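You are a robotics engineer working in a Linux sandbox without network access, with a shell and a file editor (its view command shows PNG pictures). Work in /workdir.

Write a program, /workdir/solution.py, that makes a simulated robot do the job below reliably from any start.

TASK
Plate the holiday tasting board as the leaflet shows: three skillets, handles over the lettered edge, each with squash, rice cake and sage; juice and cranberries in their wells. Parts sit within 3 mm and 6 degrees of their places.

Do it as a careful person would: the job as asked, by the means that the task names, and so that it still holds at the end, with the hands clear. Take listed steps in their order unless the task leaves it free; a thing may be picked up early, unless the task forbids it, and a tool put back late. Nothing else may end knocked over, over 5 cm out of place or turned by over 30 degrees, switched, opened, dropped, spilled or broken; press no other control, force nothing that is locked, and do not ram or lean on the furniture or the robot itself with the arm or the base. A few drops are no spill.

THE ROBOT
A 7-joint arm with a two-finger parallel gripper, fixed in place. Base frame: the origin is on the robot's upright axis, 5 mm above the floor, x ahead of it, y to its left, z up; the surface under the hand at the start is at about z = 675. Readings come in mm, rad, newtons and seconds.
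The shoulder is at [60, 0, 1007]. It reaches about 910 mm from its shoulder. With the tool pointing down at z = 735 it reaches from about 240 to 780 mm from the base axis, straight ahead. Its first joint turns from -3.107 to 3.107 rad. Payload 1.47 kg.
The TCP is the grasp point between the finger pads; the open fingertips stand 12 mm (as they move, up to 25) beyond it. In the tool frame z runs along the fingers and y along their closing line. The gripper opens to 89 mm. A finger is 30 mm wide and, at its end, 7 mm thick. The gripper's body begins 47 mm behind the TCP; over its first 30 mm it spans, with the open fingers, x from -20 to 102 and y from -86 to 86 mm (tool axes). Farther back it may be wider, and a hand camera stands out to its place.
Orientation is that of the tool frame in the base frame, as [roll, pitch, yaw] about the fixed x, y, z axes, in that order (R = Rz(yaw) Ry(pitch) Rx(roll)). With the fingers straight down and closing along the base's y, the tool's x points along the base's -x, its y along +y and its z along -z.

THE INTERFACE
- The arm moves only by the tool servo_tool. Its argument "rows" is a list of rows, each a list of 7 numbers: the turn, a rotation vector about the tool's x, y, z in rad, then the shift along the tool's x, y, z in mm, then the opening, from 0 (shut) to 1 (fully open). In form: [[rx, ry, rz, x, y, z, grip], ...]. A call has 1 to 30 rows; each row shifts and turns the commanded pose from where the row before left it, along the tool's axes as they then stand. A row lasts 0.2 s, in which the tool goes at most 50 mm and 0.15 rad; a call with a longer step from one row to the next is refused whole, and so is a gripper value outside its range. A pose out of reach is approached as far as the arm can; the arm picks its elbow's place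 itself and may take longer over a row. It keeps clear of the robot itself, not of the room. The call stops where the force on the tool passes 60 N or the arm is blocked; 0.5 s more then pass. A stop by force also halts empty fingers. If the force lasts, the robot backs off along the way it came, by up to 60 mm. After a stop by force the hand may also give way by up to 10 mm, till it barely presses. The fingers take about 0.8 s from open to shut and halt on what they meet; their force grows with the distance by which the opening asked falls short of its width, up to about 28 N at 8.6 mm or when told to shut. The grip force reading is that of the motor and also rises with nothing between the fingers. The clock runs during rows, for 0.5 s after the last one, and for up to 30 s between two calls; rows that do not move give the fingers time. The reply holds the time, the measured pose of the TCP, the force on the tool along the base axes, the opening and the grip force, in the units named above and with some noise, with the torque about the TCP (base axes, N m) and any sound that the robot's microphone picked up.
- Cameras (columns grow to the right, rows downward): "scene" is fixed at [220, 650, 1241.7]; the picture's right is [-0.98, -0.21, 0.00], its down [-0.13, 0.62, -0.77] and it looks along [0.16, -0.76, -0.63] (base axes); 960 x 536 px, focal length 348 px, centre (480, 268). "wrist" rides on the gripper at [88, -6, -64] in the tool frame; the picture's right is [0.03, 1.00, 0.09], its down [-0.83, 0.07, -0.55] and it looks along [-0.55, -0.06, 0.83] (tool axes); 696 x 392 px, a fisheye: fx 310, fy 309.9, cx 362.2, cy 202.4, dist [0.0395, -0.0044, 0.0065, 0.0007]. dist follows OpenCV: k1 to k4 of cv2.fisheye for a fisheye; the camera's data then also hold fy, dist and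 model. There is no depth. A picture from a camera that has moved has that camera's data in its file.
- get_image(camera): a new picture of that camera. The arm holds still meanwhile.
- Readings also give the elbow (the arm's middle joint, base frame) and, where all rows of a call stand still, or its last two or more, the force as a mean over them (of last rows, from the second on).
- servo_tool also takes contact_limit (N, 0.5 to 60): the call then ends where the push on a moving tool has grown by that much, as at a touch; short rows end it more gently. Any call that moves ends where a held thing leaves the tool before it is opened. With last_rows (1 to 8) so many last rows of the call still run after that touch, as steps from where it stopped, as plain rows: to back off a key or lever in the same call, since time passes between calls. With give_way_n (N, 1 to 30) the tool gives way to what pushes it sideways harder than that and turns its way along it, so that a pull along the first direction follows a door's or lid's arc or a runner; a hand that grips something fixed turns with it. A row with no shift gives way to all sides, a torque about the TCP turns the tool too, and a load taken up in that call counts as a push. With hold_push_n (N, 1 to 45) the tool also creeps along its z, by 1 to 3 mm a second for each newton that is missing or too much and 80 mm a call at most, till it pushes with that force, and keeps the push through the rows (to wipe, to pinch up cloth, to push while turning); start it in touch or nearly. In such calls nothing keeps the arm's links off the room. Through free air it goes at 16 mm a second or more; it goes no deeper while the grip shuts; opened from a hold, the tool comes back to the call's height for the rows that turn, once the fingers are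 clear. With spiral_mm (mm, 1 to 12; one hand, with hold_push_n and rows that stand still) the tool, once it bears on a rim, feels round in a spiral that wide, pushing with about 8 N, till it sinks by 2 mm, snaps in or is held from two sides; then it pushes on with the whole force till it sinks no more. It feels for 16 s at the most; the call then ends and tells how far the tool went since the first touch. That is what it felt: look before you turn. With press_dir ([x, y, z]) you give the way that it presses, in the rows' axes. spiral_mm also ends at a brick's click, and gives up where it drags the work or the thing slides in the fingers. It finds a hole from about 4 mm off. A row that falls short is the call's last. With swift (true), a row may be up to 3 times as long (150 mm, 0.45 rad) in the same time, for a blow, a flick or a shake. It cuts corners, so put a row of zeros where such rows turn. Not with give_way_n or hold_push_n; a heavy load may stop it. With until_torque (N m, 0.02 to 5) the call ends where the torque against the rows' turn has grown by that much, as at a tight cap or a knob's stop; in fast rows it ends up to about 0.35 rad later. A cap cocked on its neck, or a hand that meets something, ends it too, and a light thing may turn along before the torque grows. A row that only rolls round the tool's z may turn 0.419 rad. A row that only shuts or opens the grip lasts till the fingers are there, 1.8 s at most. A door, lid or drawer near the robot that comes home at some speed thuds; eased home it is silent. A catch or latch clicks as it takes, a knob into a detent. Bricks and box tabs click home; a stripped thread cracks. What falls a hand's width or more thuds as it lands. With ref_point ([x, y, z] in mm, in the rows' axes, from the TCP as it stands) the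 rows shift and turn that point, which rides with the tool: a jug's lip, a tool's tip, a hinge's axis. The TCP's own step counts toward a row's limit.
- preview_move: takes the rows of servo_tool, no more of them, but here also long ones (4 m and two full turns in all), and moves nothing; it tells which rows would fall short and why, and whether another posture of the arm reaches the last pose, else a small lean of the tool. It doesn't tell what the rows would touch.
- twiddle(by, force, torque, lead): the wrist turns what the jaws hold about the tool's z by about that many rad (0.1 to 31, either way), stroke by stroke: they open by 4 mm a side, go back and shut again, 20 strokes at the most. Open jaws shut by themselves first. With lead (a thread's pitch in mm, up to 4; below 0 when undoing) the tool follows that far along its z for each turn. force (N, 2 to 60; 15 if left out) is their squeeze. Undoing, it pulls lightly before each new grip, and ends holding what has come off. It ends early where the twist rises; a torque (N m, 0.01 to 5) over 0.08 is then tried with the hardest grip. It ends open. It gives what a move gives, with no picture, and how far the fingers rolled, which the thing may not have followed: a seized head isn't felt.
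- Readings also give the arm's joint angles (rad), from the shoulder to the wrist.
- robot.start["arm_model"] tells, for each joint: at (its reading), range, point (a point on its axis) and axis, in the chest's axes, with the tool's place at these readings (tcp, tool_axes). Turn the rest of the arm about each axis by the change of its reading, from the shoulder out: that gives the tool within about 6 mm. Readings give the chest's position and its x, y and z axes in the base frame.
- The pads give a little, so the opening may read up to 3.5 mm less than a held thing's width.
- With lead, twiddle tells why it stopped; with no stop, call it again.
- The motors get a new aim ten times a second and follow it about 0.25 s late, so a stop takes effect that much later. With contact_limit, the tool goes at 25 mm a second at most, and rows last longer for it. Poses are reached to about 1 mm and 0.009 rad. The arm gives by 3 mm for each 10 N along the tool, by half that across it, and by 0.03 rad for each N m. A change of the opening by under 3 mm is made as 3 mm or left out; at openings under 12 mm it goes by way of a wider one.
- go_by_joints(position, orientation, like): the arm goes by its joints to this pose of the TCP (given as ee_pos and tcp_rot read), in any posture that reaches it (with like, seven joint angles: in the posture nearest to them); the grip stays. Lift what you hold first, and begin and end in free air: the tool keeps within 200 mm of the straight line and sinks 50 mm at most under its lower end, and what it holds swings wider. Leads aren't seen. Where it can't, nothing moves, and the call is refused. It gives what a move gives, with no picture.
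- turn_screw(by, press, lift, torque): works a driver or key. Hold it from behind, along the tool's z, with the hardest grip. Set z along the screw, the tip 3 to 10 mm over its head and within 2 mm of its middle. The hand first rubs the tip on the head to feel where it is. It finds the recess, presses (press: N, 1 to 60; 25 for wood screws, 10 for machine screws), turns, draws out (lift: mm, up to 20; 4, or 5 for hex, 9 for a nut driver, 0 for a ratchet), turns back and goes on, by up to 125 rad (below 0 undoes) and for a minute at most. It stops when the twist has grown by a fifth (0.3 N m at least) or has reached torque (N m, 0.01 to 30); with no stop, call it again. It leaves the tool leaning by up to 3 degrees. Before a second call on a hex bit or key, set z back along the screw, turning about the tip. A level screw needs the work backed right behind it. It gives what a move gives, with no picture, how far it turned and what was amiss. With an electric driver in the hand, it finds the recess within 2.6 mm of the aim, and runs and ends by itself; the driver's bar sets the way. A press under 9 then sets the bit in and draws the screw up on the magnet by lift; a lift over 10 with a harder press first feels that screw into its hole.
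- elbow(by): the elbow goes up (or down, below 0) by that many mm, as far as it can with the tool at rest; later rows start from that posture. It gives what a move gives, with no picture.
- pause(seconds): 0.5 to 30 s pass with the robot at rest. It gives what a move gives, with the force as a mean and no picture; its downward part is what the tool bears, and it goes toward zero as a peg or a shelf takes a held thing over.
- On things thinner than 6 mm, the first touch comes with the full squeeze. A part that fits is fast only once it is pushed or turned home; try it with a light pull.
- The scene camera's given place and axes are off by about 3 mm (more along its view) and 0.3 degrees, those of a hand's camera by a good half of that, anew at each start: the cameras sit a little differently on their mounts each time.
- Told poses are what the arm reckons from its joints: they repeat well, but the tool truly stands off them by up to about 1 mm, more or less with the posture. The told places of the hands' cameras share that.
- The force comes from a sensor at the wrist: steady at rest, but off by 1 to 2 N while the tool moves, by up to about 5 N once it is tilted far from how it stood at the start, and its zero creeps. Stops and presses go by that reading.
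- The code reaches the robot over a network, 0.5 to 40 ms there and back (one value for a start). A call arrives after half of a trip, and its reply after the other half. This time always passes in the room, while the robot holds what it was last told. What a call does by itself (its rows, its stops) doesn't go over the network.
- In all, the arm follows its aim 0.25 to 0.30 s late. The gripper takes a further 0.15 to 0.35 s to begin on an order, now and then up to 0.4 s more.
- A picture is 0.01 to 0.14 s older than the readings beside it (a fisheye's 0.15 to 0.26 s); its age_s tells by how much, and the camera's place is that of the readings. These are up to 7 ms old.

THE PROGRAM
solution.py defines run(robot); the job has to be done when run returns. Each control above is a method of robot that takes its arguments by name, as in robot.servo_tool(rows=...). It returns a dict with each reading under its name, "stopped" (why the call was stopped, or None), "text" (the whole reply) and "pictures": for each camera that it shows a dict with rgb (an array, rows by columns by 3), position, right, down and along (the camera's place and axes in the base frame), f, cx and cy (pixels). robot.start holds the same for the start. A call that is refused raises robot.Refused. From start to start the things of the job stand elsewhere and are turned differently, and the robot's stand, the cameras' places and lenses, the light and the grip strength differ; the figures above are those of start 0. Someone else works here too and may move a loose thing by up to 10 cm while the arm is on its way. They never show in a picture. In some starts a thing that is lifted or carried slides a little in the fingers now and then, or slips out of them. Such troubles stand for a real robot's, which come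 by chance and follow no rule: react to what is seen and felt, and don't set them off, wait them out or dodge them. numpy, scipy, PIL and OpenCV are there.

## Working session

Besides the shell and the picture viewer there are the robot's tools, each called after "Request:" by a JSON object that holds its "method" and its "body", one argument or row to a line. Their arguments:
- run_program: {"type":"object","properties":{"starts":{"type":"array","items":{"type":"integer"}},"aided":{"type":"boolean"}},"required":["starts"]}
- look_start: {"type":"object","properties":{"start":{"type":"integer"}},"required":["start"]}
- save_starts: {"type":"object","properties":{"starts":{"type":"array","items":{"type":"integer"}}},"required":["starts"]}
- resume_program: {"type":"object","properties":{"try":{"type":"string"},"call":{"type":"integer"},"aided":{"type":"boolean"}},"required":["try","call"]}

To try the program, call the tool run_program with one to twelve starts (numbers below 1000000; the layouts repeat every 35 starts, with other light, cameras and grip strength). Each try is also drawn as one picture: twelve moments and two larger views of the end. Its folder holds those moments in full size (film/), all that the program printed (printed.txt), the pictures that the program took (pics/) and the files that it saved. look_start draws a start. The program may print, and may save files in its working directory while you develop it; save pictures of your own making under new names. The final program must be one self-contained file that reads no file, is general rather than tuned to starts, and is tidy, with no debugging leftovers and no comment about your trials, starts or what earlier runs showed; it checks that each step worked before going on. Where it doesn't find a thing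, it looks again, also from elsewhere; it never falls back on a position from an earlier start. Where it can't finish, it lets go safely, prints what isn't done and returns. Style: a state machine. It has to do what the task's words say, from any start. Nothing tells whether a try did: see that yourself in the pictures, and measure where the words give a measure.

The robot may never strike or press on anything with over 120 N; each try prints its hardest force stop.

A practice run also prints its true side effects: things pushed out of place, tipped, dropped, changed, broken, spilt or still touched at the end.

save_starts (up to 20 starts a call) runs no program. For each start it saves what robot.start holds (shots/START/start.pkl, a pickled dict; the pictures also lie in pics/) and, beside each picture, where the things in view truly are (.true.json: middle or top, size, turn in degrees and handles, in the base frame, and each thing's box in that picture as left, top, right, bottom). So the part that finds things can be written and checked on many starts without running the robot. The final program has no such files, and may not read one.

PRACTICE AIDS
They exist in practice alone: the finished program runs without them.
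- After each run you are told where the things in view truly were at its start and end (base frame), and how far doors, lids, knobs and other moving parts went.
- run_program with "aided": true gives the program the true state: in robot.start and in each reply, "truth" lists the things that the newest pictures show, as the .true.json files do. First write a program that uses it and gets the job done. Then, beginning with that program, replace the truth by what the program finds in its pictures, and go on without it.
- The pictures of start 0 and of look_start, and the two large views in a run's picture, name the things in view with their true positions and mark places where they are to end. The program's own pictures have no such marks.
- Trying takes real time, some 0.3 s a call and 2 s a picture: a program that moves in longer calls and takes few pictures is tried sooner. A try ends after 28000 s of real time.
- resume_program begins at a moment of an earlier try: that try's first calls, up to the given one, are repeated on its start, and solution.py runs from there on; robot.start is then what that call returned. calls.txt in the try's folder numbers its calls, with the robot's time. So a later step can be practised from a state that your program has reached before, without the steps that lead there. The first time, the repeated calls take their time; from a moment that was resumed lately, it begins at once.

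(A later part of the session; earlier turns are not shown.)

```bash
cd /workdir && ls -la src dev runs && cat build.sh && cat src/a_core.py src/b_things.py
```

```text
dev:
total 80
drwxr-xr-x 2 agent agent 4096 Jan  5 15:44 .
drwxr-xr-x 8 agent agent 4096 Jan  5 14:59 ..
-rw-r--r-- 1 agent agent 6906 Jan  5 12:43 aided_job.py
-rw-r--r-- 1 agent agent 2659 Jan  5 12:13 base.py
-rw-r--r-- 1 agent agent 1600 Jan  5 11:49 cam.py
-rw-r--r-- 1 agent agent 1781 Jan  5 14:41 colours.py
-rw-r--r-- 1 agent agent  311 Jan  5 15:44 ed.py
-rw-r--r-- 1 agent agent 2306 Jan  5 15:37 exp_skillet.py
-rw-r--r-- 1 agent agent 3180 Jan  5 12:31 geom1.py
-rw-r--r-- 1 agent agent 1409 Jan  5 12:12 geom2.py
-rw-r--r-- 1 agent agent 1203 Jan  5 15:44 lib.py
-rw-r--r-- 1 agent agent 5168 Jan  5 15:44 logwrap.py
-rw-r--r-- 1 agent agent 1207 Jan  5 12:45 plantest.py
-rw-r--r-- 1 agent agent 1046 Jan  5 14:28 sheet.py
-rw-r--r-- 1 agent agent  524 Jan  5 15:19 show.py
-rw-r--r-- 1 agent agent 1241 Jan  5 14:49 t1.py
-rw-r--r-- 1 agent agent 2195 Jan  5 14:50 t2.py
-rw-r--r-- 1 agent agent 1022 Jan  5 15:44 t3.py

runs:
total 80
drwxr-xr-x 20 agent agent 4096 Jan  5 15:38 .
drwxr-xr-x  8 agent agent 4096 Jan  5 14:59 ..
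drwxr-xr-x  4 agent agent 4096 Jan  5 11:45 002_start0
drwxr-xr-x  3 agent agent 4096 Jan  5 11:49 003_start4
drwxr-xr-x  4 agent agent 4096 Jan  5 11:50 004_start0
drwxr-xr-x  4 agent agent 4096 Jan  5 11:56 005_start0
drwxr-xr-x  4 agent agent 4096 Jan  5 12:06 006_start0
drwxr-xr-x  4 agent agent 4096 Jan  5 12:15 008_start0
drwxr-xr-x  4 agent agent 4096 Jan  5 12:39 009_start0
drwxr-xr-x  4 agent agent 4096 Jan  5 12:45 010_start1
drwxr-xr-x  4 agent agent 4096 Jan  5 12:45 010_start5
drwxr-xr-x  4 agent agent 4096 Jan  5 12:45 010_start7
drwxr-xr-x  4 agent agent 4096 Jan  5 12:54 011_start5
drwxr-xr-x  4 agent agent 4096 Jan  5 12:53 011_start7
drwxr-xr-x  4 agent agent 4096 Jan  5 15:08 012_start2
drwxr-xr-x  4 agent agent 4096 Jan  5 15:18 012_start3
drwxr-xr-x  4 agent agent 4096 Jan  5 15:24 013_start3
drwxr-xr-x  4 agent agent 4096 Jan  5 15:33 014_start3
drwxr-xr-x  4 agent agent 4096 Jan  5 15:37 015_start3
drwxr-xr-x  4 agent agent 4096 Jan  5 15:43 016_start3

src:
total 96
drwxr-xr-x 2 agent agent  4096 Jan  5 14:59 .
drwxr-xr-x 8 agent agent  4096 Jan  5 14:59 ..
-rw-r--r-- 1 agent agent  9319 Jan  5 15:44 a_core.py
-rw-r--r-- 1 agent agent  9437 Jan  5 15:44 b_things.py
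-rw-r--r-- 1 agent agent 21823 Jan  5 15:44 c_vision.py
-rw-r--r-- 1 agent agent 12415 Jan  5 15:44 d_plan.py
-rw-r--r-- 1 agent agent 23610 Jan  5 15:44 e_job.py
#!/bin/bash
cd /workdir
if [ "$1" = dev ]; then cat src/*.py dev/logwrap.py $2 > solution.py; else cat src/*.py > solution.py; fi
python -c "import solution" && wc -l solution.py; rm -rf __pycache__
"""Plates the holiday tasting board as its leaflet shows.

The hand's camera finds the table, the board and the parts. A state machine then takes the parts
in the leaflet's order (skillets, squash, rice cakes, sage, then pot and bottles), and for each
one looks, grips, carries, sets down and measures the result. Lengths are in mm, angles in rad.
"""
from dataclasses import dataclass, field
from enum import Enum, auto
from functools import cached_property, lru_cache

import cv2
import numpy as np
from scipy import ndimage
from scipy.optimize import least_squares
from scipy.spatial.transform import Rotation

# ---------------------------------------------------------------------------------- geometry

UP = np.array([0.0, 0.0, 1.0])
DOWNWARD = np.diag([1.0, -1.0, -1.0])
SHOULDER = np.array([60.0, 0.0, 1007.0])


def wrap(angle, period=2 * np.pi):
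    return (angle + period / 2) % period - period / 2


def norm(vector):
    return np.linalg.norm(vector, axis=-1)


def heading(angle):
    return np.stack([np.cos(angle), np.sin(angle), np.zeros_like(angle)], axis=-1)


def circle(count):
    return heading(np.linspace(0, 2 * np.pi, count, endpoint=False))


def grid(xs, ys, zs):
    return np.stack(np.meshgrid(xs, ys, zs), axis=-1).reshape(-1, 3).astype(float)


def about(axis, angle):
    return Rotation.from_euler(axis, angle).as_matrix()


def azimuth(point):
    return np.arctan2(point[1] - SHOULDER[1], point[0] - SHOULDER[0])


def span(point):
    """Level distance from the shoulder."""
    return norm((point - SHOULDER)[:2])


def polar(distance, angle, z):
    return SHOULDER * [1, 1, 0] + distance * heading(angle) + z * UP


class Pose:
    """A rigid placement: position p and rotation matrix R."""

    def __init__(self, p=(0.0, 0.0, 0.0), R=None):
        self.p = np.array(p, float)
        self.R = np.eye(3) if R is None else R

    def __matmul__(self, other):
        if isinstance(other, Pose):
            return Pose(self.p + self.R @ other.p, self.R @ other.R)
        return self.p + np.asarray(other) @ self.R.T

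    def inverse(self):
        return Pose(-self.p @ self.R, self.R.T)

    def shifted(self, step):
        return Pose(self.p + step, self.R)

    def at_height(self, z):
        return Pose([self.p[0], self.p[1], z], self.R)

    @property
    def yaw(self):
        return np.arctan2(self.R[1, 0], self.R[0, 0])

    @property
    def tilt(self):
        """Angle between the z axis and straight up."""
        return np.arccos(np.clip(self.R[2, 2], -1, 1))


def apart(a, b):
    """Level distance between two poses."""
    return norm((a.p - b.p)[:2])


def upright(point, yaw=0.0):
    cos, sin = np.cos(yaw), np.sin(yaw)
    return Pose(point, np.array([[cos, -sin, 0.0], [sin, cos, 0.0], [0.0, 0.0, 1.0]]))


def tool_pose(point, yaw, pitch=0.0, roll=0.0):
    """Fingers down, camera on the side of yaw; pitch swings the fingers to that side."""
    return Pose(point, DOWNWARD @ about("ZYX", [-yaw, pitch, roll]))


def tool_angles(pose):
    """Yaw (counted from the arm's own direction, as the last joint does), pitch and roll."""
    yaw, pitch, roll = Rotation.from_matrix(DOWNWARD @ pose.R).as_euler("ZYX")
    return np.array([wrap(-yaw - azimuth(pose.p)), pitch, roll])


# --------------------------------------------------------------------------------------- arm

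UPPER_ARM, FOREARM, WRIST_OFFSET, TOOL_LENGTH = 297.7, 351.2, 76.0, 247.0
FULL_OPENING = 89.0
WRIST_REACH = 640.0


class Setback(Exception):
    """A step did not work out."""


def tip_length(opening):
    """How far the fingertips stand beyond the TCP: they swing on links of 55 mm."""
    return np.sqrt(55.0 ** 2 - ((opening - 18.3) / 2) ** 2) - 29.7


def wrist_centre(pose):
    """The wrist's centre, from the shoulder, with the wrist's offset turned outward."""
    axis = pose.R[:, 2]
    flange = pose.p - TOOL_LENGTH * axis - SHOULDER
    across = flange - (flange @ axis) * axis
    return flange - WRIST_OFFSET * across / max(norm(across), 1.0)


def spare_reach(pose):
    return WRIST_REACH - norm(wrist_centre(pose))


def elbow_up_joints(pose):
    """Rough joint angles that reach the pose with the elbow straight up."""
    wrist = wrist_centre(pose)
    d = np.clip(norm(wrist), 140.0, WRIST_REACH)
    lift = np.arccos((UPPER_ARM ** 2 + d ** 2 - FOREARM ** 2) / (2 * UPPER_ARM * d))
    bend = np.arccos((d ** 2 - UPPER_ARM ** 2 - FOREARM ** 2) / (2 * UPPER_ARM * FOREARM))
    shoulder = np.arctan2(norm(wrist[:2]), wrist[2]) - lift - 0.177
    elbow = bend + 0.4
    base = np.arctan2(wrist[1], wrist[0])
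    lean = np.arcsin(pose.R[:, 2] @ heading(base))
    return [base, shoulder, 0.0, elbow, 0.0, np.pi - shoulder - elbow - lean, wrap(base - pose.yaw)]


class Arm:
    """Moves the tool through poses of the base frame and keeps the latest readings."""

    def __init__(self, robot):
        self.robot = robot
        self.read(robot.start)
        self.aim = self.pose
        self.asked_opening = FULL_OPENING

    def read(self, reply):
        self.pose = Pose(reply["ee_pos"], about("xyz", reply["tcp_rot"]))
        self.opening = reply["opening"]
        self.squeeze = reply["finger_force"]
        self.force = np.array(reply["ft_force"])
        self.joints = reply["joint angles"]
        self.stopped = reply["stopped"]

    def rows(self, poses):
        grip = min(1.0, max(0.0, self.asked_opening / FULL_OPENING))
        steps = [a.inverse() @ b for a, b in zip([self.aim] + poses, poses)]
        return [[float(v) for v in (*Rotation.from_matrix(s.R).as_rotvec(), *s.p, grip)]
                for s in steps]

    def divide(self, waypoints, step):
        poses = []
        for a, b in zip([self.aim] + waypoints, waypoints):
            turn = Rotation.from_matrix(a.R.T @ b.R).as_rotvec()
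            count = max(1, int(np.ceil(max(norm(b.p - a.p) / step, norm(turn) / 0.148))))
            poses += [Pose(a.p + t * (b.p - a.p), a.R @ Rotation.from_rotvec(t * turn).as_matrix())
                      for t in np.arange(1, count + 1) / count]
        return poses

    def move(self, waypoints, step=48.0, settle=0, touch=None):
        """Goes through the waypoints by rows of at most step; False if it was stopped."""
        poses = self.divide(waypoints, step)
        poses += poses[-1:] * settle
        guard = {} if touch is None else {"contact_limit": touch}
        for first in range(0, len(poses), 30):
            batch = poses[first:first + 30]
            self.read(self.robot.servo_tool(rows=self.rows(batch), **guard))
            miss = batch[-1].inverse() @ self.pose
            if self.stopped or norm(miss.p) > 5 or Rotation.from_matrix(miss.R).magnitude() > 0.04:
                self.aim = self.aim_after_stop([self.aim] + batch)
                return False
            self.aim = batch[-1]
        if settle:
            self.ease_aim()
        return True

    def aim_after_stop(self, poses):
        """A stop leaves the commanded pose on the rows' line, level with the tool."""
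        a, b = poses[0], poses[-1]
        way = b.p - a.p
        if np.abs(a.R - b.R).max() > 0.02 or norm(way) < 0.5:
            return self.pose
        point = a.p + way * ((self.pose.p - a.p) @ way) / (way @ way)
        return Pose(point, b.R) if norm(point - self.pose.p) < 2 else self.pose

    def ease_aim(self):
        """Keeps the record of the commanded pose from drifting away from the measured one."""
        miss = self.aim.inverse() @ self.pose
        self.aim = self.aim @ Pose(0.25 * miss.p, (Rotation.from_matrix(miss.R) ** 0.25).as_matrix())

    def can_reach(self, waypoints):
        kept = np.unique(np.linspace(0, len(waypoints) - 1, 30).round().astype(int))
        try:
            reply = self.robot.preview_move(rows=self.rows([waypoints[i] for i in kept]))
        except self.robot.Refused:
            return False
        return "row" not in str(reply.get("would fall short", ""))

    def set_opening(self, opening):
        self.asked_opening = min(opening, FULL_OPENING)
        self.read(self.robot.servo_tool(rows=[[0.0] * 6 + self.rows([self.aim])[0][6:]]))
        if self.stopped:
            self.aim = self.pose

    def grip_gently(self, width):
        """Closes in small steps: jaws that are held up by a millimetre or more press hard."""
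        asked = width - 0.55
        for _ in range(7):
            self.set_opening(asked)
            if self.squeeze > 1.3:
                return
            asked -= 0.8 - self.squeeze / 2.7
            self.set_opening(self.opening + 3.5)

    @property
    def gripping(self):
        return self.squeeze > 0.45 and "left the tool" not in (self.stopped or "")

    def raise_elbow(self, pose):
        """Goes by the joints to the pose, in the posture that leaves the joints most room."""
        angles = Rotation.from_matrix(pose.R).as_euler("xyz")
        try:
            self.read(self.robot.go_by_joints(position=pose.p.tolist(), orientation=angles.tolist(),
                                              like=[float(q) for q in elbow_up_joints(pose)]))
        except self.robot.Refused:
            return False
        self.aim = self.pose if self.stopped else pose
        return not self.stopped

    @property
    def twisted(self):
        return abs(self.joints[2]) > 1.3 or abs(self.joints[4]) > 2.0


# ------------------------------------------------------------------------------------ things
# Proportions for a board of 320 x 180 x 22. The real width and height factors are measured.
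# A part's frame stands in the middle of its foot; a skillet's handle lies along -y, as does the
# board's lettered edge; the sage's long leaves lie along x.

BOARD_HALF = (160.0, 90.0)
BOARD_THICKNESS = 22.0
TRAY_FLOOR, TRAY_RIM = 3.3, 11.2
LEAFLET_DEPTH, LEAFLET_HEIGHT = 0.34, 0.58  # shares of its width
POT_WINDOW = 19.5  # radius of the clear middle of the lid

# half-widths at distances from the middle; the leaf's are shares of its length
SKILLET_HANDLE = [(45, 7.3), (55, 6.1), (77.8, 8.25), (82, 7.1), (85, 4.1), (86, 0)]
SAGE_LEAF = [(0.38, 0.25), (0.55, 0.283), (0.68, 0.265), (0.8, 0.21), (0.92, 0.11), (1.0, 0)]
SAGE_LEAF_LENGTHS, SAGE_LEAF_HEIGHT = [24.0, 21.3], 4.5

# x, y and radius of the board's wells
SKILLET_WELLS = [(-102.0, -28.0, 34.7), (0.0, -28.0, 34.7), (102.0, -28.0, 34.7)]
BOTTLE_WELLS = [(0.0, 55.7, 17.6), (-61.3, 55.7, 17.6), (-122.6, 55.7, 17.6)]
POT_WELLS = [(97.5, 53.8, 24.3)]
WELLS = SKILLET_WELLS + BOTTLE_WELLS + POT_WELLS


@dataclass(frozen=True, eq=False)
class Kind:
    name: str
    profile: tuple       # (radius, height) of the outline, from the foot up
    wells: list          # where the parts of this kind belong
    seat: float          # height of the foot over the board's top when it is in place
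    period: float = 0.0  # the turn after which it looks the same again; 0 if round
    food: bool = False   # comes on the tray
    gentle: bool = False  # spoilt by a hard grip
    tolerance: float = 2.0  # seen farther than this from its place, it is set down anew

    @property
    def radius(self):
        return max(r for r, _ in self.profile)

    @property
    def height(self):
        return self.profile[-1][1]


SKILLET = Kind("skillet", ((33.3, 0), (33.6, 8), (42.0, 21), (41.6, 22)), SKILLET_WELLS, -8.0,
               period=2 * np.pi, tolerance=2.3)
SQUASH = Kind("squash", ((22.5, 0), (24.3, 3), (24.3, 13), (22.5, 16)), SKILLET_WELLS, -4.0,
              food=True, gentle=True)
RICE = Kind("rice cake", ((19.0, 0), (20.0, 2), (20.0, 18), (19.0, 20)), SKILLET_WELLS, 12.0,
            food=True, gentle=True)
SAGE = Kind("sage", ((24.0, 0), (24.0, 6), (7.5, 8), (7.5, 20)), SKILLET_WELLS, 31.5,
            period=np.pi, food=True, gentle=True)
POT = Kind("cranberry pot", ((20.5, 0), (24.0, 29), (25.5, 30), (25.5, 35)), POT_WELLS, -6.3,
           gentle=True)
BOTTLE = Kind("juice bottle", ((15.5, 0), (16.7, 2), (16.7, 55), (14.5, 63), (8.7, 73), (9.2, 74),
                               (9.2, 86)), BOTTLE_WELLS, -8.0, tolerance=2.8)
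KINDS = [SKILLET, SQUASH, RICE, SAGE, POT, BOTTLE]
STACK = [SKILLET, SQUASH, RICE, SAGE]

# A bottle on its side: the frame stands on the ground under its middle, with x toward the cap.
FALLEN = Kind("fallen bottle", ((43.0, 0), (43.0, 33.4)), [], 0.0, period=2 * np.pi)


@dataclass(eq=False)
class Part:
    kind: Kind
    pose: Pose
    well: int = None      # which of its kind's wells it has been set down at
    placed: bool = False  # and was seen to sit right
    held: bool = False
    dangles: bool = False  # a skillet that has swung down in the fingers
    tries: int = 0
    failed_grasps: list = field(default_factory=list)


class World:
    """What is known of the table and the things on it."""

    def __init__(self):
        self.table = None    # height of its top
        self.board = None    # pose of the middle of its top
        self.leaflet = None  # pose of the middle of its lower edge, x to the rear
        self.leaflet_width = 0.0
        self.wide = 1.0
        self.tall = 1.0
        self.parts = []
        self.tray_spots = []   # points known to lie on the tray's floor
        self.table_spots = []  # and on the table's top

    @property
    def scale(self):
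        return np.array([self.wide, self.wide, self.tall])

    def of_kind(self, kind):
        return [part for part in self.parts if part.kind is kind]

    def place(self, kind, well):
        x, y, _ = kind.wells[well]
        return self.board @ Pose(self.scale * [x, y, kind.seat])

    def error(self, part):
        """How far, and by what angle, a part is off its place."""
        place, period = self.place(part.kind, part.well), part.kind.period
        return apart(part.pose, place), abs(wrap(part.pose.yaw - place.yaw, period)) if period else 0.0

    def ground(self, kind):
        """The height at which parts of this kind stand to begin with."""
        return self.table + kind.food * TRAY_FLOOR * self.tall

    def support(self, kind, point):
        """The height at which a part of this kind would stand at this point."""
        if not self.over_board(point):
            on_tray = any(norm((spot - point)[:2]) < 45 for spot in self.tray_spots)
            return self.table + on_tray * TRAY_FLOOR * self.tall
        for well in range(len(kind.wells)):
            if apart(self.place(kind, well), Pose(point)) < (30 if kind.food else 4):
                top = next((k for k in STACK if not self.at_well(k, well)), kind) if kind.food else kind
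                return self.place(top, well).p[2]
        return self.board.p[2]

    @property
    def stood_up(self):
        """Where a fallen bottle's frame goes, in the frame of the bottle once it stands."""
        return Pose([BOTTLE.radius * self.wide, 0, FALLEN.radius * self.tall], about("y", -np.pi / 2))

    def at_well(self, kind, well):
        return next((part for part in self.of_kind(kind) if part.well == well), None)

    def is_filled(self, kind, well):
        return any(part.placed and part.well == well for part in self.of_kind(kind))

    def over_board(self, point):
        return all(np.abs((self.board.inverse() @ point)[:2]) < self.wide * np.array(BOARD_HALF))

    def middle(self, kind, pose):
        return pose @ (self.scale * [0, -22 if kind is SKILLET else 0, kind.height / 2])

    def move_board(self, pose):
        """The board was seen at this pose; what is in place on it went along."""
        shift = pose @ self.board.inverse()
        for part in self.parts:
            if part.well is not None:
                part.pose = shift @ part.pose
        self.board = pose

    def obstacles(self, without=None):
        """Upright blocks with rounded corners: x, y, yaw, half sizes, rounding, top."""
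        blocks = [(0, 0, 0, 5000, 5000, 0, self.table)]

        def add(pose, x, y, half_x, half_y, rounding, top):
            at = pose @ (self.scale * [x, y, top])
            blocks.append((at[0], at[1], pose.yaw, half_x * self.wide, half_y * self.wide,
                           rounding * self.wide, at[2]))

        if self.board is not None:
            add(self.board, 0, 0, *BOARD_HALF, 0, 0)
        if self.leaflet is not None:
            depth, height = self.leaflet_width * np.array([LEAFLET_DEPTH, LEAFLET_HEIGHT])
            for t in np.arange(12) / 12:
                at = self.leaflet @ [(1.15 + t) * depth / 2, 0, (t + 1 / 12) * height]
                blocks.append((at[0], at[1], self.leaflet.yaw, (1.15 - t) * depth / 2,
                               self.leaflet_width / 2 + 8, 3, at[2]))
        for part in self.parts:
            if part is without:
                continue
            if part.kind is SKILLET:
                add(part.pose, 0, -60, 0, 18, 8.5, 22)
            if part.kind is FALLEN:
                add(part.pose, 0, 0, FALLEN.radius * self.tall / self.wide, BOTTLE.radius, 0,
                    FALLEN.height * self.wide / self.tall)
            elif part.kind is SKILLET and without is not None and without.kind.food:
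                for turn in np.arange(16) * np.pi / 8:
                    add(part.pose @ upright(0 * UP, turn), 40.3, 0, 0, 7, 1.7, 22)
            else:
                for radius, z in part.kind.profile[1:]:
                    add(part.pose, 0, 0, 0, 0, radius, z)
        return Obstacles(np.array(blocks, float))


class Obstacles:
    def __init__(self, blocks):
        self.blocks = blocks

    def gaps(self, points):
        """Level distance from each point to each block near them, and its height over the block."""
        middle = points[:, :2].mean(axis=0)
        extent = norm(points[:, :2] - middle).max() + 40
        b = self.blocks
        b = b[norm(b[:, :2] - middle) < extent + norm(b[:, 3:5]) + b[:, 5]]
        dx, dy = points[:, :1] - b[:, 0], points[:, 1:2] - b[:, 1]
        cos, sin = np.cos(b[:, 2]), np.sin(b[:, 2])
        u = np.maximum(np.abs(cos * dx + sin * dy) - b[:, 3], 0)
        v = np.maximum(np.abs(cos * dy - sin * dx) - b[:, 4], 0)
        return np.hypot(u, v) - b[:, 5], points[:, 2:] - b[:, 6]

    def clearance(self, points):
        aside, above = self.gaps(points)
        return np.where(aside > 0, np.maximum(aside, above), above).min()

    def lift_needed(self, points, margin_aside, margin_above):
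        aside, above = self.gaps(points)
        return (margin_above - above)[aside < margin_aside].max()



def part_points(world, kind):
    if kind is FALLEN:
        return world.stood_up.inverse() @ part_points(world, BOTTLE)
    ring = circle(16)
    points = [ring * radius + z * UP for radius, z in kind.profile] + [ring * kind.radius / 2]
    if kind is SKILLET:
        points.append(grid([-8, 8], np.linspace(-86, -46, 5), [14]))
    return np.vstack(points) * world.scale
```

```bash
cd /workdir && cat src/c_vision.py
```

```text
# ------------------------------------------------------------------------------------ seeing
# A colour is (light, red, yellow): the logs of the brightness, of red / green and of green / blue.

CHANNEL_WEIGHTS = np.float32([1.0, 3.0, 1.5])
FIELD_OF_VIEW = np.radians(61)


class View:
    """One picture of the hand's camera; hidden lists the point sets that stand in its way."""

    def __init__(self, picture, mount, hidden):
        axes = np.column_stack([picture["right"], picture["down"], picture["along"]])
        self.told = Pose(picture["position"], Rotation.from_matrix(axes).as_matrix())
        self.pose = self.told @ mount
        self.focal = np.float32([picture["f"], picture["fy"]])
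        self.centre = np.float32([picture["cx"], picture["cy"]])
        self.lens = np.float32([*picture["dist"][::-1], 1.0])
        r, g, b = cv2.split(np.log(blur(picture["rgb"], 0.7) + 8))
        self.colour = cv2.merge([(r + g + b) / 3, r - g, g - b])
        self.clear = np.zeros_like(r)
        rim = np.sin(FIELD_OF_VIEW) * circle(48) + np.cos(FIELD_OF_VIEW) * UP
        for points, value in [(self.pose @ rim, 1.0)] + [(points, 0.0) for points in hidden]:
            cv2.fillConvexPoly(self.clear, cv2.convexHull(np.int32(self.project(points))), value)
        self.clear = cv2.erode(self.clear, np.ones((9, 9)))

    def project(self, points):
        ray = np.float32(points - self.pose.p) @ np.float32(self.pose.R)
        aside = np.hypot(ray[..., 0], ray[..., 1]) + 1e-6
        angle = np.minimum(np.arctan2(aside, ray[..., 2]), 1.3)
        stretch = angle * np.polyval(self.lens, angle ** 2) / aside
        return self.centre + self.focal * ray[..., :2] * stretch[..., None]

    def sample(self, points, *layers):
        """What the layers hold where a table of points shows in the picture."""
        pixels = self.project(points)
        return [cv2.remap(layer, pixels, None, cv2.INTER_LINEAR) for layer in layers]

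    def shows(self, points):
        return self.sample(points[None], self.clear)[0][0] > 0.99

    @cached_property
    def grain(self):
        detail = blur(self.colour[..., 0], 1.0) - blur(self.colour[..., 0], 4.0)
        return self.clear * detail / np.sqrt(blur(detail ** 2, 6.0) + 0.01 ** 2)


def blur(image, sigma):
    return cv2.GaussianBlur(np.float32(image), (0, 0), sigma)


def square(centre, half, step):
    line = np.arange(-half, half + step / 2, step)
    return centre + grid(line, line, [0]).reshape(len(line), len(line), 3)


@dataclass
class Outline:
    """Points on a thing's edges, with level normals that point outward."""
    points: np.ndarray
    normals: np.ndarray
    sunken: np.ndarray  # True where the edge is a well's rim, which is darker inside

    def __add__(self, other):
        return Outline(np.vstack([self.points, other.points]),
                       np.vstack([self.normals, other.normals]), np.r_[self.sunken, other.sunken])

    def at(self, pose):
        return Outline(pose @ self.points, self.normals @ pose.R.T, self.sunken)


def ring_outline(centre, radius, count=60, sunken=False):
    return Outline(centre + radius * circle(count), circle(count), np.full(count, sunken))


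def line_outline(corners, z, spacing):
    """Along corners that run anticlockwise round the thing."""
    corners = np.array(corners, float)
    run = np.r_[0, np.cumsum(norm(np.diff(corners, axis=0)))]
    stops = np.linspace(0, run[-1], round(run[-1] / spacing) + 1)
    points = np.column_stack([np.interp(stops, run, axis) for axis in corners.T] + [0 * stops + z])
    normals = np.cross(np.gradient(points, axis=0), UP)
    return Outline(points, normals / norm(normals)[:, None], np.full(len(stops), False))


def tongue_outline(half_widths, yaw, z, spacing):
    """A leaf or handle that points along yaw, from its half-widths at some distances."""
    corners = [(d, -w) for d, w in half_widths] + list(half_widths[-2::-1])
    return line_outline(corners, z, spacing).at(upright([0, 0, 0], yaw))


def scaled(outlines, scale):
    whole = sum(outlines[1:], outlines[0])
    return Outline(whole.points * scale, whole.normals, whole.sunken)


def board_outline(wide):
    outlines = [ring_outline([x, y, 0], r, round(2 * r), sunken=True) for x, y, r in WELLS]
    x, y = BOARD_HALF
    for side in (1, -1):
        outlines.append(line_outline(side * np.array([(15 - x, -y), (x - 15, -y)]), 0, 5))
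        outlines.append(line_outline(side * np.array([(x, 15 - y), (x, y - 15)]), 0, 5))
    return scaled(outlines, wide)


def part_outline(kind, scale, eye=1e6 * UP):
    """The edges that a part shows to an eye at this place of the part's own frame."""
    if kind is SAGE:
        return scaled([tongue_outline(length * np.array(SAGE_LEAF), i * np.pi / 2, SAGE_LEAF_HEIGHT, 1.5)
                       for i, length in enumerate(2 * SAGE_LEAF_LENGTHS)], scale)
    if kind is FALLEN:
        side = [((z - kind.radius) * scale[2], r * scale[0]) for r, z in
                [(0, 0), *BOTTLE.profile, (0, BOTTLE.height)]]
        return tongue_outline(side, 0.0, BOTTLE.radius * scale[0], 2.5)
    radii, heights = np.array(kind.profile[-2:] if kind is BOTTLE else kind.profile).T
    eye, normals = eye / scale, circle(60)
    widest = ((radii - (normals @ eye)[:, None]) / (eye[2] - heights)).argmax(axis=1)
    points = radii[widest, None] * normals + heights[widest, None] * UP
    outlines = [Outline(points, normals, np.full(len(points), False))]
    if kind is SKILLET:
        outlines.append(tongue_outline(SKILLET_HANDLE, -np.pi / 2, 20.5, 2.0))
    if kind is POT:
        outlines.append(ring_outline(kind.height * UP, POT_WINDOW))
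    return scaled(outlines, scale)


class Patch:
    """A level square of the workplace, as the views together show it from above.

    Edges are kept as complex numbers with twice the angle of their normals, so that light-dark
    and dark-light count alike; a clear edge has a length near 1.
    """

    def __init__(self, views, centre, half, step):
        self.step = step
        self.points = square(centre, half, step)
        size = len(self.points)
        self.colour = np.zeros((size, size, 3), np.float32)
        self.edges = np.zeros((size, size), np.complex64)
        weights = np.full((size, size), 1e-9, np.float32)
        for view in views:
            reach = 1.6 * (view.pose.p[2] - centre[2])
            low, high = (np.clip(self.cell(view.pose.p + d), 0, size) for d in (-reach, reach))
            window = np.s_[low[1]:high[1], low[0]:high[0]]
            if min(high - low) < 5:
                continue
            colour, clear = view.sample(self.points[window], view.colour, view.clear)
            sight = view.pose.p - self.points[window]
            weight = cv2.erode(np.floor(clear + 0.01), np.ones((7, 7))) * np.float32(
                (sight[..., 2] / norm(sight)) ** 4 * (300 / norm(sight)) ** 2)
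            along_y, along_x = np.gradient(blur(colour, 0.8) * CHANNEL_WEIGHTS, axis=(0, 1))
            slopes = (along_x + 1j * along_y) ** 2
            self.edges[window] += weight * slopes.sum(axis=2) / (np.abs(slopes).sum(axis=2) + 0.05 ** 2)
            self.colour[window] += weight[..., None] * colour
            weights[window] += weight
        self.colour /= weights[..., None]
        self.edges /= weights
        self.seen = weights > 1e-3

    def cell(self, points):
        """Column and row."""
        return np.rint((points[..., :2] - self.points[0, 0, :2]) / self.step).astype(int)

    def lookup(self, layer, points):
        cells = np.clip(self.cell(points), 0, len(layer) - 1)
        return layer[cells[..., 1], cells[..., 0]]

    def response(self, outline):
        """For each cell: how well the edges follow the outline when it is centred there."""
        half = int(norm(outline.points[:, :2]).max() / self.step) + 3
        kernel = np.zeros((2 * half + 1, 2 * half + 1), np.complex64)
        column, row = np.rint(outline.points[:, :2] / self.step).astype(int).T + half
        np.add.at(kernel, (row, column), (outline.normals @ [1, 1j, 0]) ** 2 / len(row))
        return sum(cv2.filter2D(np.float32(part(self.edges)), -1, np.float32(part(kernel)),
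                                borderType=cv2.BORDER_CONSTANT) for part in (np.real, np.imag))

    def peaks(self, response, least, count):
        tops = (response > least) & (response == ndimage.maximum_filter(response, int(20 / self.step)))
        return self.points[tops][np.argsort(-response[tops])[:count]]

    def best_match(self, outline, centres, yaws):
        """The score and pose, out of these centres and yaws, at which the outline fits best."""
        best = (-1.0, None)
        for yaw in yaws:
            turned = outline.at(upright([0, 0, 0], yaw))
            edges = self.lookup(self.edges, centres[:, None] + turned.points)
            scores = (edges * (turned.normals @ [1, -1j, 0]) ** 2).real.mean(axis=1)
            if scores.max() > best[0]:
                best = (scores.max(), upright(centres[scores.argmax()], yaw))
        return best


def trace(view, outline, reach):
    """Looks across the outline for the true edge: which points have one, and the rays to them."""
    offsets = np.arange(-reach - 2, reach + 2.01, 0.125)
    lines = outline.points[:, None] + offsets[:, None] * outline.normals[:, None]
    colour, clear = view.sample(lines, view.colour, view.clear)
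    slopes = ndimage.gaussian_filter(colour * CHANNEL_WEIGHTS, (0.8, 4, 0), order=(0, 1, 0)) / 0.125
    strength = np.where(outline.sunken[:, None], slopes[..., 0], norm(slopes))
    tops = (strength == ndimage.maximum_filter1d(strength, 5)) & (np.abs(offsets) <= reach)
    strength = tops * strength * (1 - 0.5 * (offsets / reach) ** 2)
    found = (clear.min(axis=1) > 0.99) & (strength.max(axis=1) > 0.025)
    return found, view.pose.inverse() @ lines[found, strength.argmax(axis=1)[found]]


def misfit(camera, outline, found, rays):
    """How far outside the outline the traced rays pass."""
    points, rays = outline.points[found], rays @ camera.R.T
    hits = camera.p + rays * ((points - camera.p)[:, 2] / rays[:, 2])[:, None]
    return ((hits - points) * outline.normals[found]).sum(axis=1)


def fit_outline(view, outline, pose):
    """Shifts and turns the pose till the outline lies on the view's edges.

    Also returns the share of the outline's visible points that then lie on an edge.
    """
    def moved(x):
        return upright(pose.p + [x[0], x[1], 0], pose.yaw + x[2] / 50)

    def misfits(x):
        return misfit(view.pose, outline.at(moved(x)), *traced) - x[3]

    x = np.zeros(4)
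    for reach in (3.5, 2.0, 1.5):
        traced = trace(view, outline.at(moved(x)), reach)
        x = least_squares(lambda x: np.r_[misfits(x), [0.1, 0.1, 0.1, 1.0] * x], x,
                          loss="cauchy", f_scale=reach / 4).x
    visible = view.shows(moved(x) @ outline.points).sum()
    return moved(x), (np.abs(misfits(x)) < 0.7).sum() / max(visible, 40)


def find_table(views):
    """The height of the table's top: there the views agree best on the wood's grain."""
    points = square(np.mean([view.pose.p for view in views], axis=0), 480, 8)

    def agreement(depth):
        grain = np.array([view.sample(points - depth * UP, view.grain)[0] for view in views])
        return (grain.sum(axis=0) ** 2 - (grain ** 2).sum(axis=0)).sum()

    return points[0, 0, 2] - max(np.arange(230, 600, 2.0), key=agreement)


def find_board(views, near, half, wides):
    """The best match for the board's wells and edges: score, pose and width factor."""
    patch = Patch(views, near, half, 2.0)
    rims = [patch.response(ring_outline(0 * UP, wide * radius))
            for wide in wides[::3] for radius in (SKILLET_WELLS[0][2], SKILLET.radius)]
    centres = patch.peaks(np.max(rims, axis=0), -1.0, 14)
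    matches = []
    for wide in wides:
        for x, y, _ in SKILLET_WELLS:
            from_well = Pose([-x * wide, -y * wide, 0])
            score, pose = patch.best_match(board_outline(wide).at(from_well), centres,
                                           np.radians(np.arange(0, 360, 1.5)))
            matches.append((score, pose @ from_well, wide))
    return max(matches, key=lambda match: match[0])


def bare_board_outline(view, world):
    """The board's edges, without those that the parts hide in this view."""
    bare = np.ones_like(view.clear)
    for part in world.parts:
        if not part.held:
            pixels = view.project(part.pose @ (1.1 * part_points(world, part.kind)))
            cv2.fillConvexPoly(bare, cv2.convexHull(np.int32(pixels)), 0.0)
    outline = board_outline(world.wide)
    kept = view.sample((world.board @ outline.points)[None], 1 - bare)[0][0] < 0.5
    return Outline(outline.points[kept], outline.normals[kept], outline.sunken[kept])


def find_moved_board(views, world):
    """The score and pose of the board within a hand's width of where it was."""
    patch = Patch(views, world.board.p, 360, 2.0)
    _, pose = patch.best_match(bare_board_outline(views[0], world),
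                               square(world.board.p, 132, 3.0).reshape(-1, 3),
                               world.board.yaw + np.radians(np.arange(-60, 61, 1.5)))
    return patch.best_match(bare_board_outline(views[0], world), square(pose.p, 4, 1.0).reshape(-1, 3),
                            pose.yaw + np.radians(np.arange(-2, 2.1, 0.5)))


def calibrate(views, board, wide, height_known):
    """Fits the board's pose and size, and how the camera sits on its mount, to the board's edges.

    Also returns the median misfit in the view that fits worst.
    """
    unit = board_outline(1.0)
    stiffness = np.r_[0, 0, 1e3 * height_known, 0, 0, np.full(6, 0.1)]

    def unpack(x):
        return (upright(board.p + x[:3] * [1, 1, not height_known], board.yaw + x[3] / 150),
                wide + x[4] / 150, Pose(x[5:8], Rotation.from_rotvec(x[8:] / 500).as_matrix()))

    def misfits(x):
        pose, size, mount = unpack(x)
        outline = scaled([unit], size).at(pose)
        return [misfit(view.told @ mount, outline, *traced) for view, traced in zip(views, traces)]

    x = np.zeros(11)
    for reach in (8.0, 5.0, 3.0, 2.0, 1.5):
        pose, size, _ = unpack(x)
        traces = [trace(view, scaled([unit], size).at(pose), reach) for view in views]
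        x = least_squares(lambda x: np.concatenate(misfits(x) + [stiffness * x]), x,
                          loss="cauchy", f_scale=reach / 5).x
        for view in views:
            view.pose = view.told @ unpack(x)[2]
    return (*unpack(x), max(np.median(np.abs(np.r_[values, 9.0])) for values in misfits(x)))


def whiteness(colour):
    return colour @ np.float32([1, -3, -3])


def find_leaflet(views, world):
    """Its lower edge is a line beyond the board, with wood before it and paper behind it."""
    centre = world.board.at_height(world.table).p
    patch = Patch(views, centre + 5 * UP, 560, 4.0)
    white = np.where(patch.seen, whiteness(patch.colour), np.nan)
    points = square(0 * UP, 500, 4.0)[:, 140:215]
    matches = []
    for yaw in azimuth(centre) + np.radians(np.arange(-75, 76, 1.5)):
        turned = upright(centre, yaw) @ points
        values = patch.lookup(white, turned)
        steps = np.nan_to_num(np.tanh(np.maximum(values[:, 4:] - values[:, :-4], 0) / 0.5))
        for cells in range(86, 124, 3):
            kernel = np.r_[-np.ones(12), np.ones(cells), -np.ones(12)] / cells
            scores = ndimage.correlate1d(steps, kernel, axis=0, mode="constant")
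            row, column = np.unravel_index(scores.argmax(), scores.shape)
            matches.append((scores.max(), upright(turned[row, column + 2], yaw), 4.0 * cells))
    return max(matches, key=lambda match: match[0])


def looks_like(kind, patch, pose, scale):
    """Whether the colours at this pose, and round it, are those of such a part."""
    def colours(points):
        return patch.lookup(patch.colour, pose @ (scale[2 if kind is FALLEN else 0] * points))

    if kind is FALLEN:
        cap, juice = (np.median(colours([x, 0, 0] + 3 * circle(8)), axis=0) for x in (37, 12))
        return cap[1] < -0.1 and juice[1] > 0.15 and juice[2] > 0.35
    if kind is SAGE:
        inside = np.vstack([radius * circle(4) for radius in (10, 12, 14, 16)])
    elif kind is POT:
        inside = (POT_WINDOW + kind.radius) / 2 * circle(24)
    else:
        inside = np.vstack([share * kind.profile[-1][0] * circle(16) for share in (0.4, 0.6, 0.8)])
    colour = np.median(colours(inside), axis=0)
    _, red, yellow = colour
    contrast = colour - colours((kind.radius + 7) * circle(32))
    if kind is SKILLET:
        return abs(red) < 0.18 and yellow < 0.16 and np.percentile(contrast[:, 0], 35) < -0.2
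    if kind is SQUASH:
        return red > 0.15 and yellow > 0.25 and np.median(contrast @ [0, 1, 1]) > 0.25
    if kind is RICE:
        return 0.0 < red < 0.38 and 0.1 < yellow < 0.8 and np.median(norm(contrast * CHANNEL_WEIGHTS)) > 0.15
    if kind is SAGE:
        return -0.3 < red < 0.08 and yellow > 0.04 and np.median(contrast @ [0, -2, 1]) > 0.1
    if kind is POT:
        return red < 0.25 and yellow < 0.3 and np.median(whiteness(contrast)) > 0.2
    return red < -0.08 and yellow > 0.1 and np.median(contrast[:, 1]) < -0.2


def find_parts(views, kind, scale, foot, half, step):
    """Parts of this kind that stand near the point foot and as high: (score, pose), best first."""
    outline = part_outline(kind, scale)
    face = outline.points[:, 2].mean()
    patch = Patch(views, foot + face * UP, half, step)
    if kind in (SAGE, FALLEN):
        shapes = [outline.at(upright(0 * UP, yaw)) for yaw in np.arange(0, kind.period, 0.15)]
    else:
        shapes = [ring_outline(0 * UP, kind.radius * scale[0]) if kind is SKILLET else outline]
    yaws = np.arange(0, kind.period or 0.01, np.radians(2))
    found = []
    for point in patch.peaks(np.max([patch.response(shape) for shape in shapes], axis=0), 0.4, 60):
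        score, pose = patch.best_match(outline, square(point, step, step).reshape(-1, 3), yaws)
        if looks_like(kind, patch, pose, scale):
            found.append((score, pose.at_height(foot[2])))
    return sorted(found, key=lambda match: -match[0])


def measure_part(view, kind, scale, pose):
    """The exact pose of a part that is roughly at this one, and how well its outline fits."""
    fits = []
    for turn in (0, np.pi / 2) if kind is SAGE else (0,):
        guess = pose @ upright(0 * UP, turn)
        outline = part_outline(kind, scale, guess.inverse() @ view.pose.p)
        fits.append(fit_outline(view, outline, guess))
    return max(fits, key=lambda fit: fit[1])


def triangulate(views, kind, scale, pose):
    """The pose of a part whose height is only roughly known: where the views' sights of it cross."""
    face = part_outline(kind, scale).points[:, 2].mean() * UP
    pull, total = 1e-3 * np.eye(3), 1e-3 * (pose.p + face)
    for view in views:
        if apart(view.pose, pose) < 1.3 * (view.pose.p - pose.p - face)[2]:
            seen, share = measure_part(view, kind, scale, pose)
            sight = seen.p + face - view.pose.p
            across = (np.eye(3) - np.outer(sight, sight) / (sight @ sight)) * (share > 0.55)
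            pull, total = pull + across, total + across @ view.pose.p
    return Pose(np.linalg.solve(pull, total) - face, pose.R)


def measure_tall(views, board, wide):
    """The height factor of the things, from how far the bottles' caps stand over the board."""
    def bottles(tall):
        return tall, find_parts(views, BOTTLE, np.array([wide, wide, tall]),
                                board.p - BOARD_THICKNESS * tall * UP, 760, 2.0)[:3]

    tall, found = max((bottles(tall) for tall in np.arange(0.84, 1.2, 0.04)),
                      key=lambda option: sum(score for score, _ in option[1]) - abs(option[0] - 1) / 1e3)
    scale = np.array([wide, wide, tall])
    rises = [triangulate(views, BOTTLE, scale, triangulate(views, BOTTLE, scale, pose)).p[2] - pose.p[2]
             for _, pose in found]
    return tall + np.median(rises or [0.0]) / (BOTTLE.height - 6 - BOARD_THICKNESS)


def find_stray(views, world, part, half):
    """The kind and pose in which a lost part is seen, on the table or on top of anything."""
    matches = []
    for kind in (BOTTLE, FALLEN) if part.kind in (BOTTLE, FALLEN) else (part.kind,):
        others = [other.pose for other in world.parts
                  if other is not part and (other.kind is kind or other.well is None)]
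        seats = [world.place(k, 0).p[2] for k in (STACK[1:] if kind.food else [kind]) if k.wells]
        for height in [world.table + 1.5, world.board.p[2]] + seats:
            for score, pose in find_parts(views, kind, world.scale, part.pose.at_height(height).p, half, 2.0):
                support = world.support(kind, pose.p)
                score -= 0.3 * (abs(support - height) > 5) + apart(pose, part.pose) / 4000
                if score > 0.5 and all(apart(pose, other) > 25 for other in others):
                    matches.append((score, kind, pose.at_height(support)))
    return max(matches, key=lambda match: match[0])[1:] if matches else None


def swung(skillet_tool, angle):
    """How a skillet moves, in its own frame, when it swings down by this angle in the fingers."""
    pads = skillet_tool @ [0, 0, tip_length(18) - 6]
    axis = np.cross(pads, UP)
    return Pose(pads, Rotation.from_rotvec(angle * axis / norm(axis)).as_matrix()) @ Pose(-pads)


def level_share(view, scale, pose, tool):
    """How well the outline of a held skillet fits, if it has swung down by a few degrees at most."""
    outline = part_outline(SKILLET, scale, pose.inverse() @ view.pose.p)
    return max(fit_outline(view, outline.at(swung(tool, angle)), pose)[1]
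               for angle in np.radians([0, 2, 4, 6, 8]))
```

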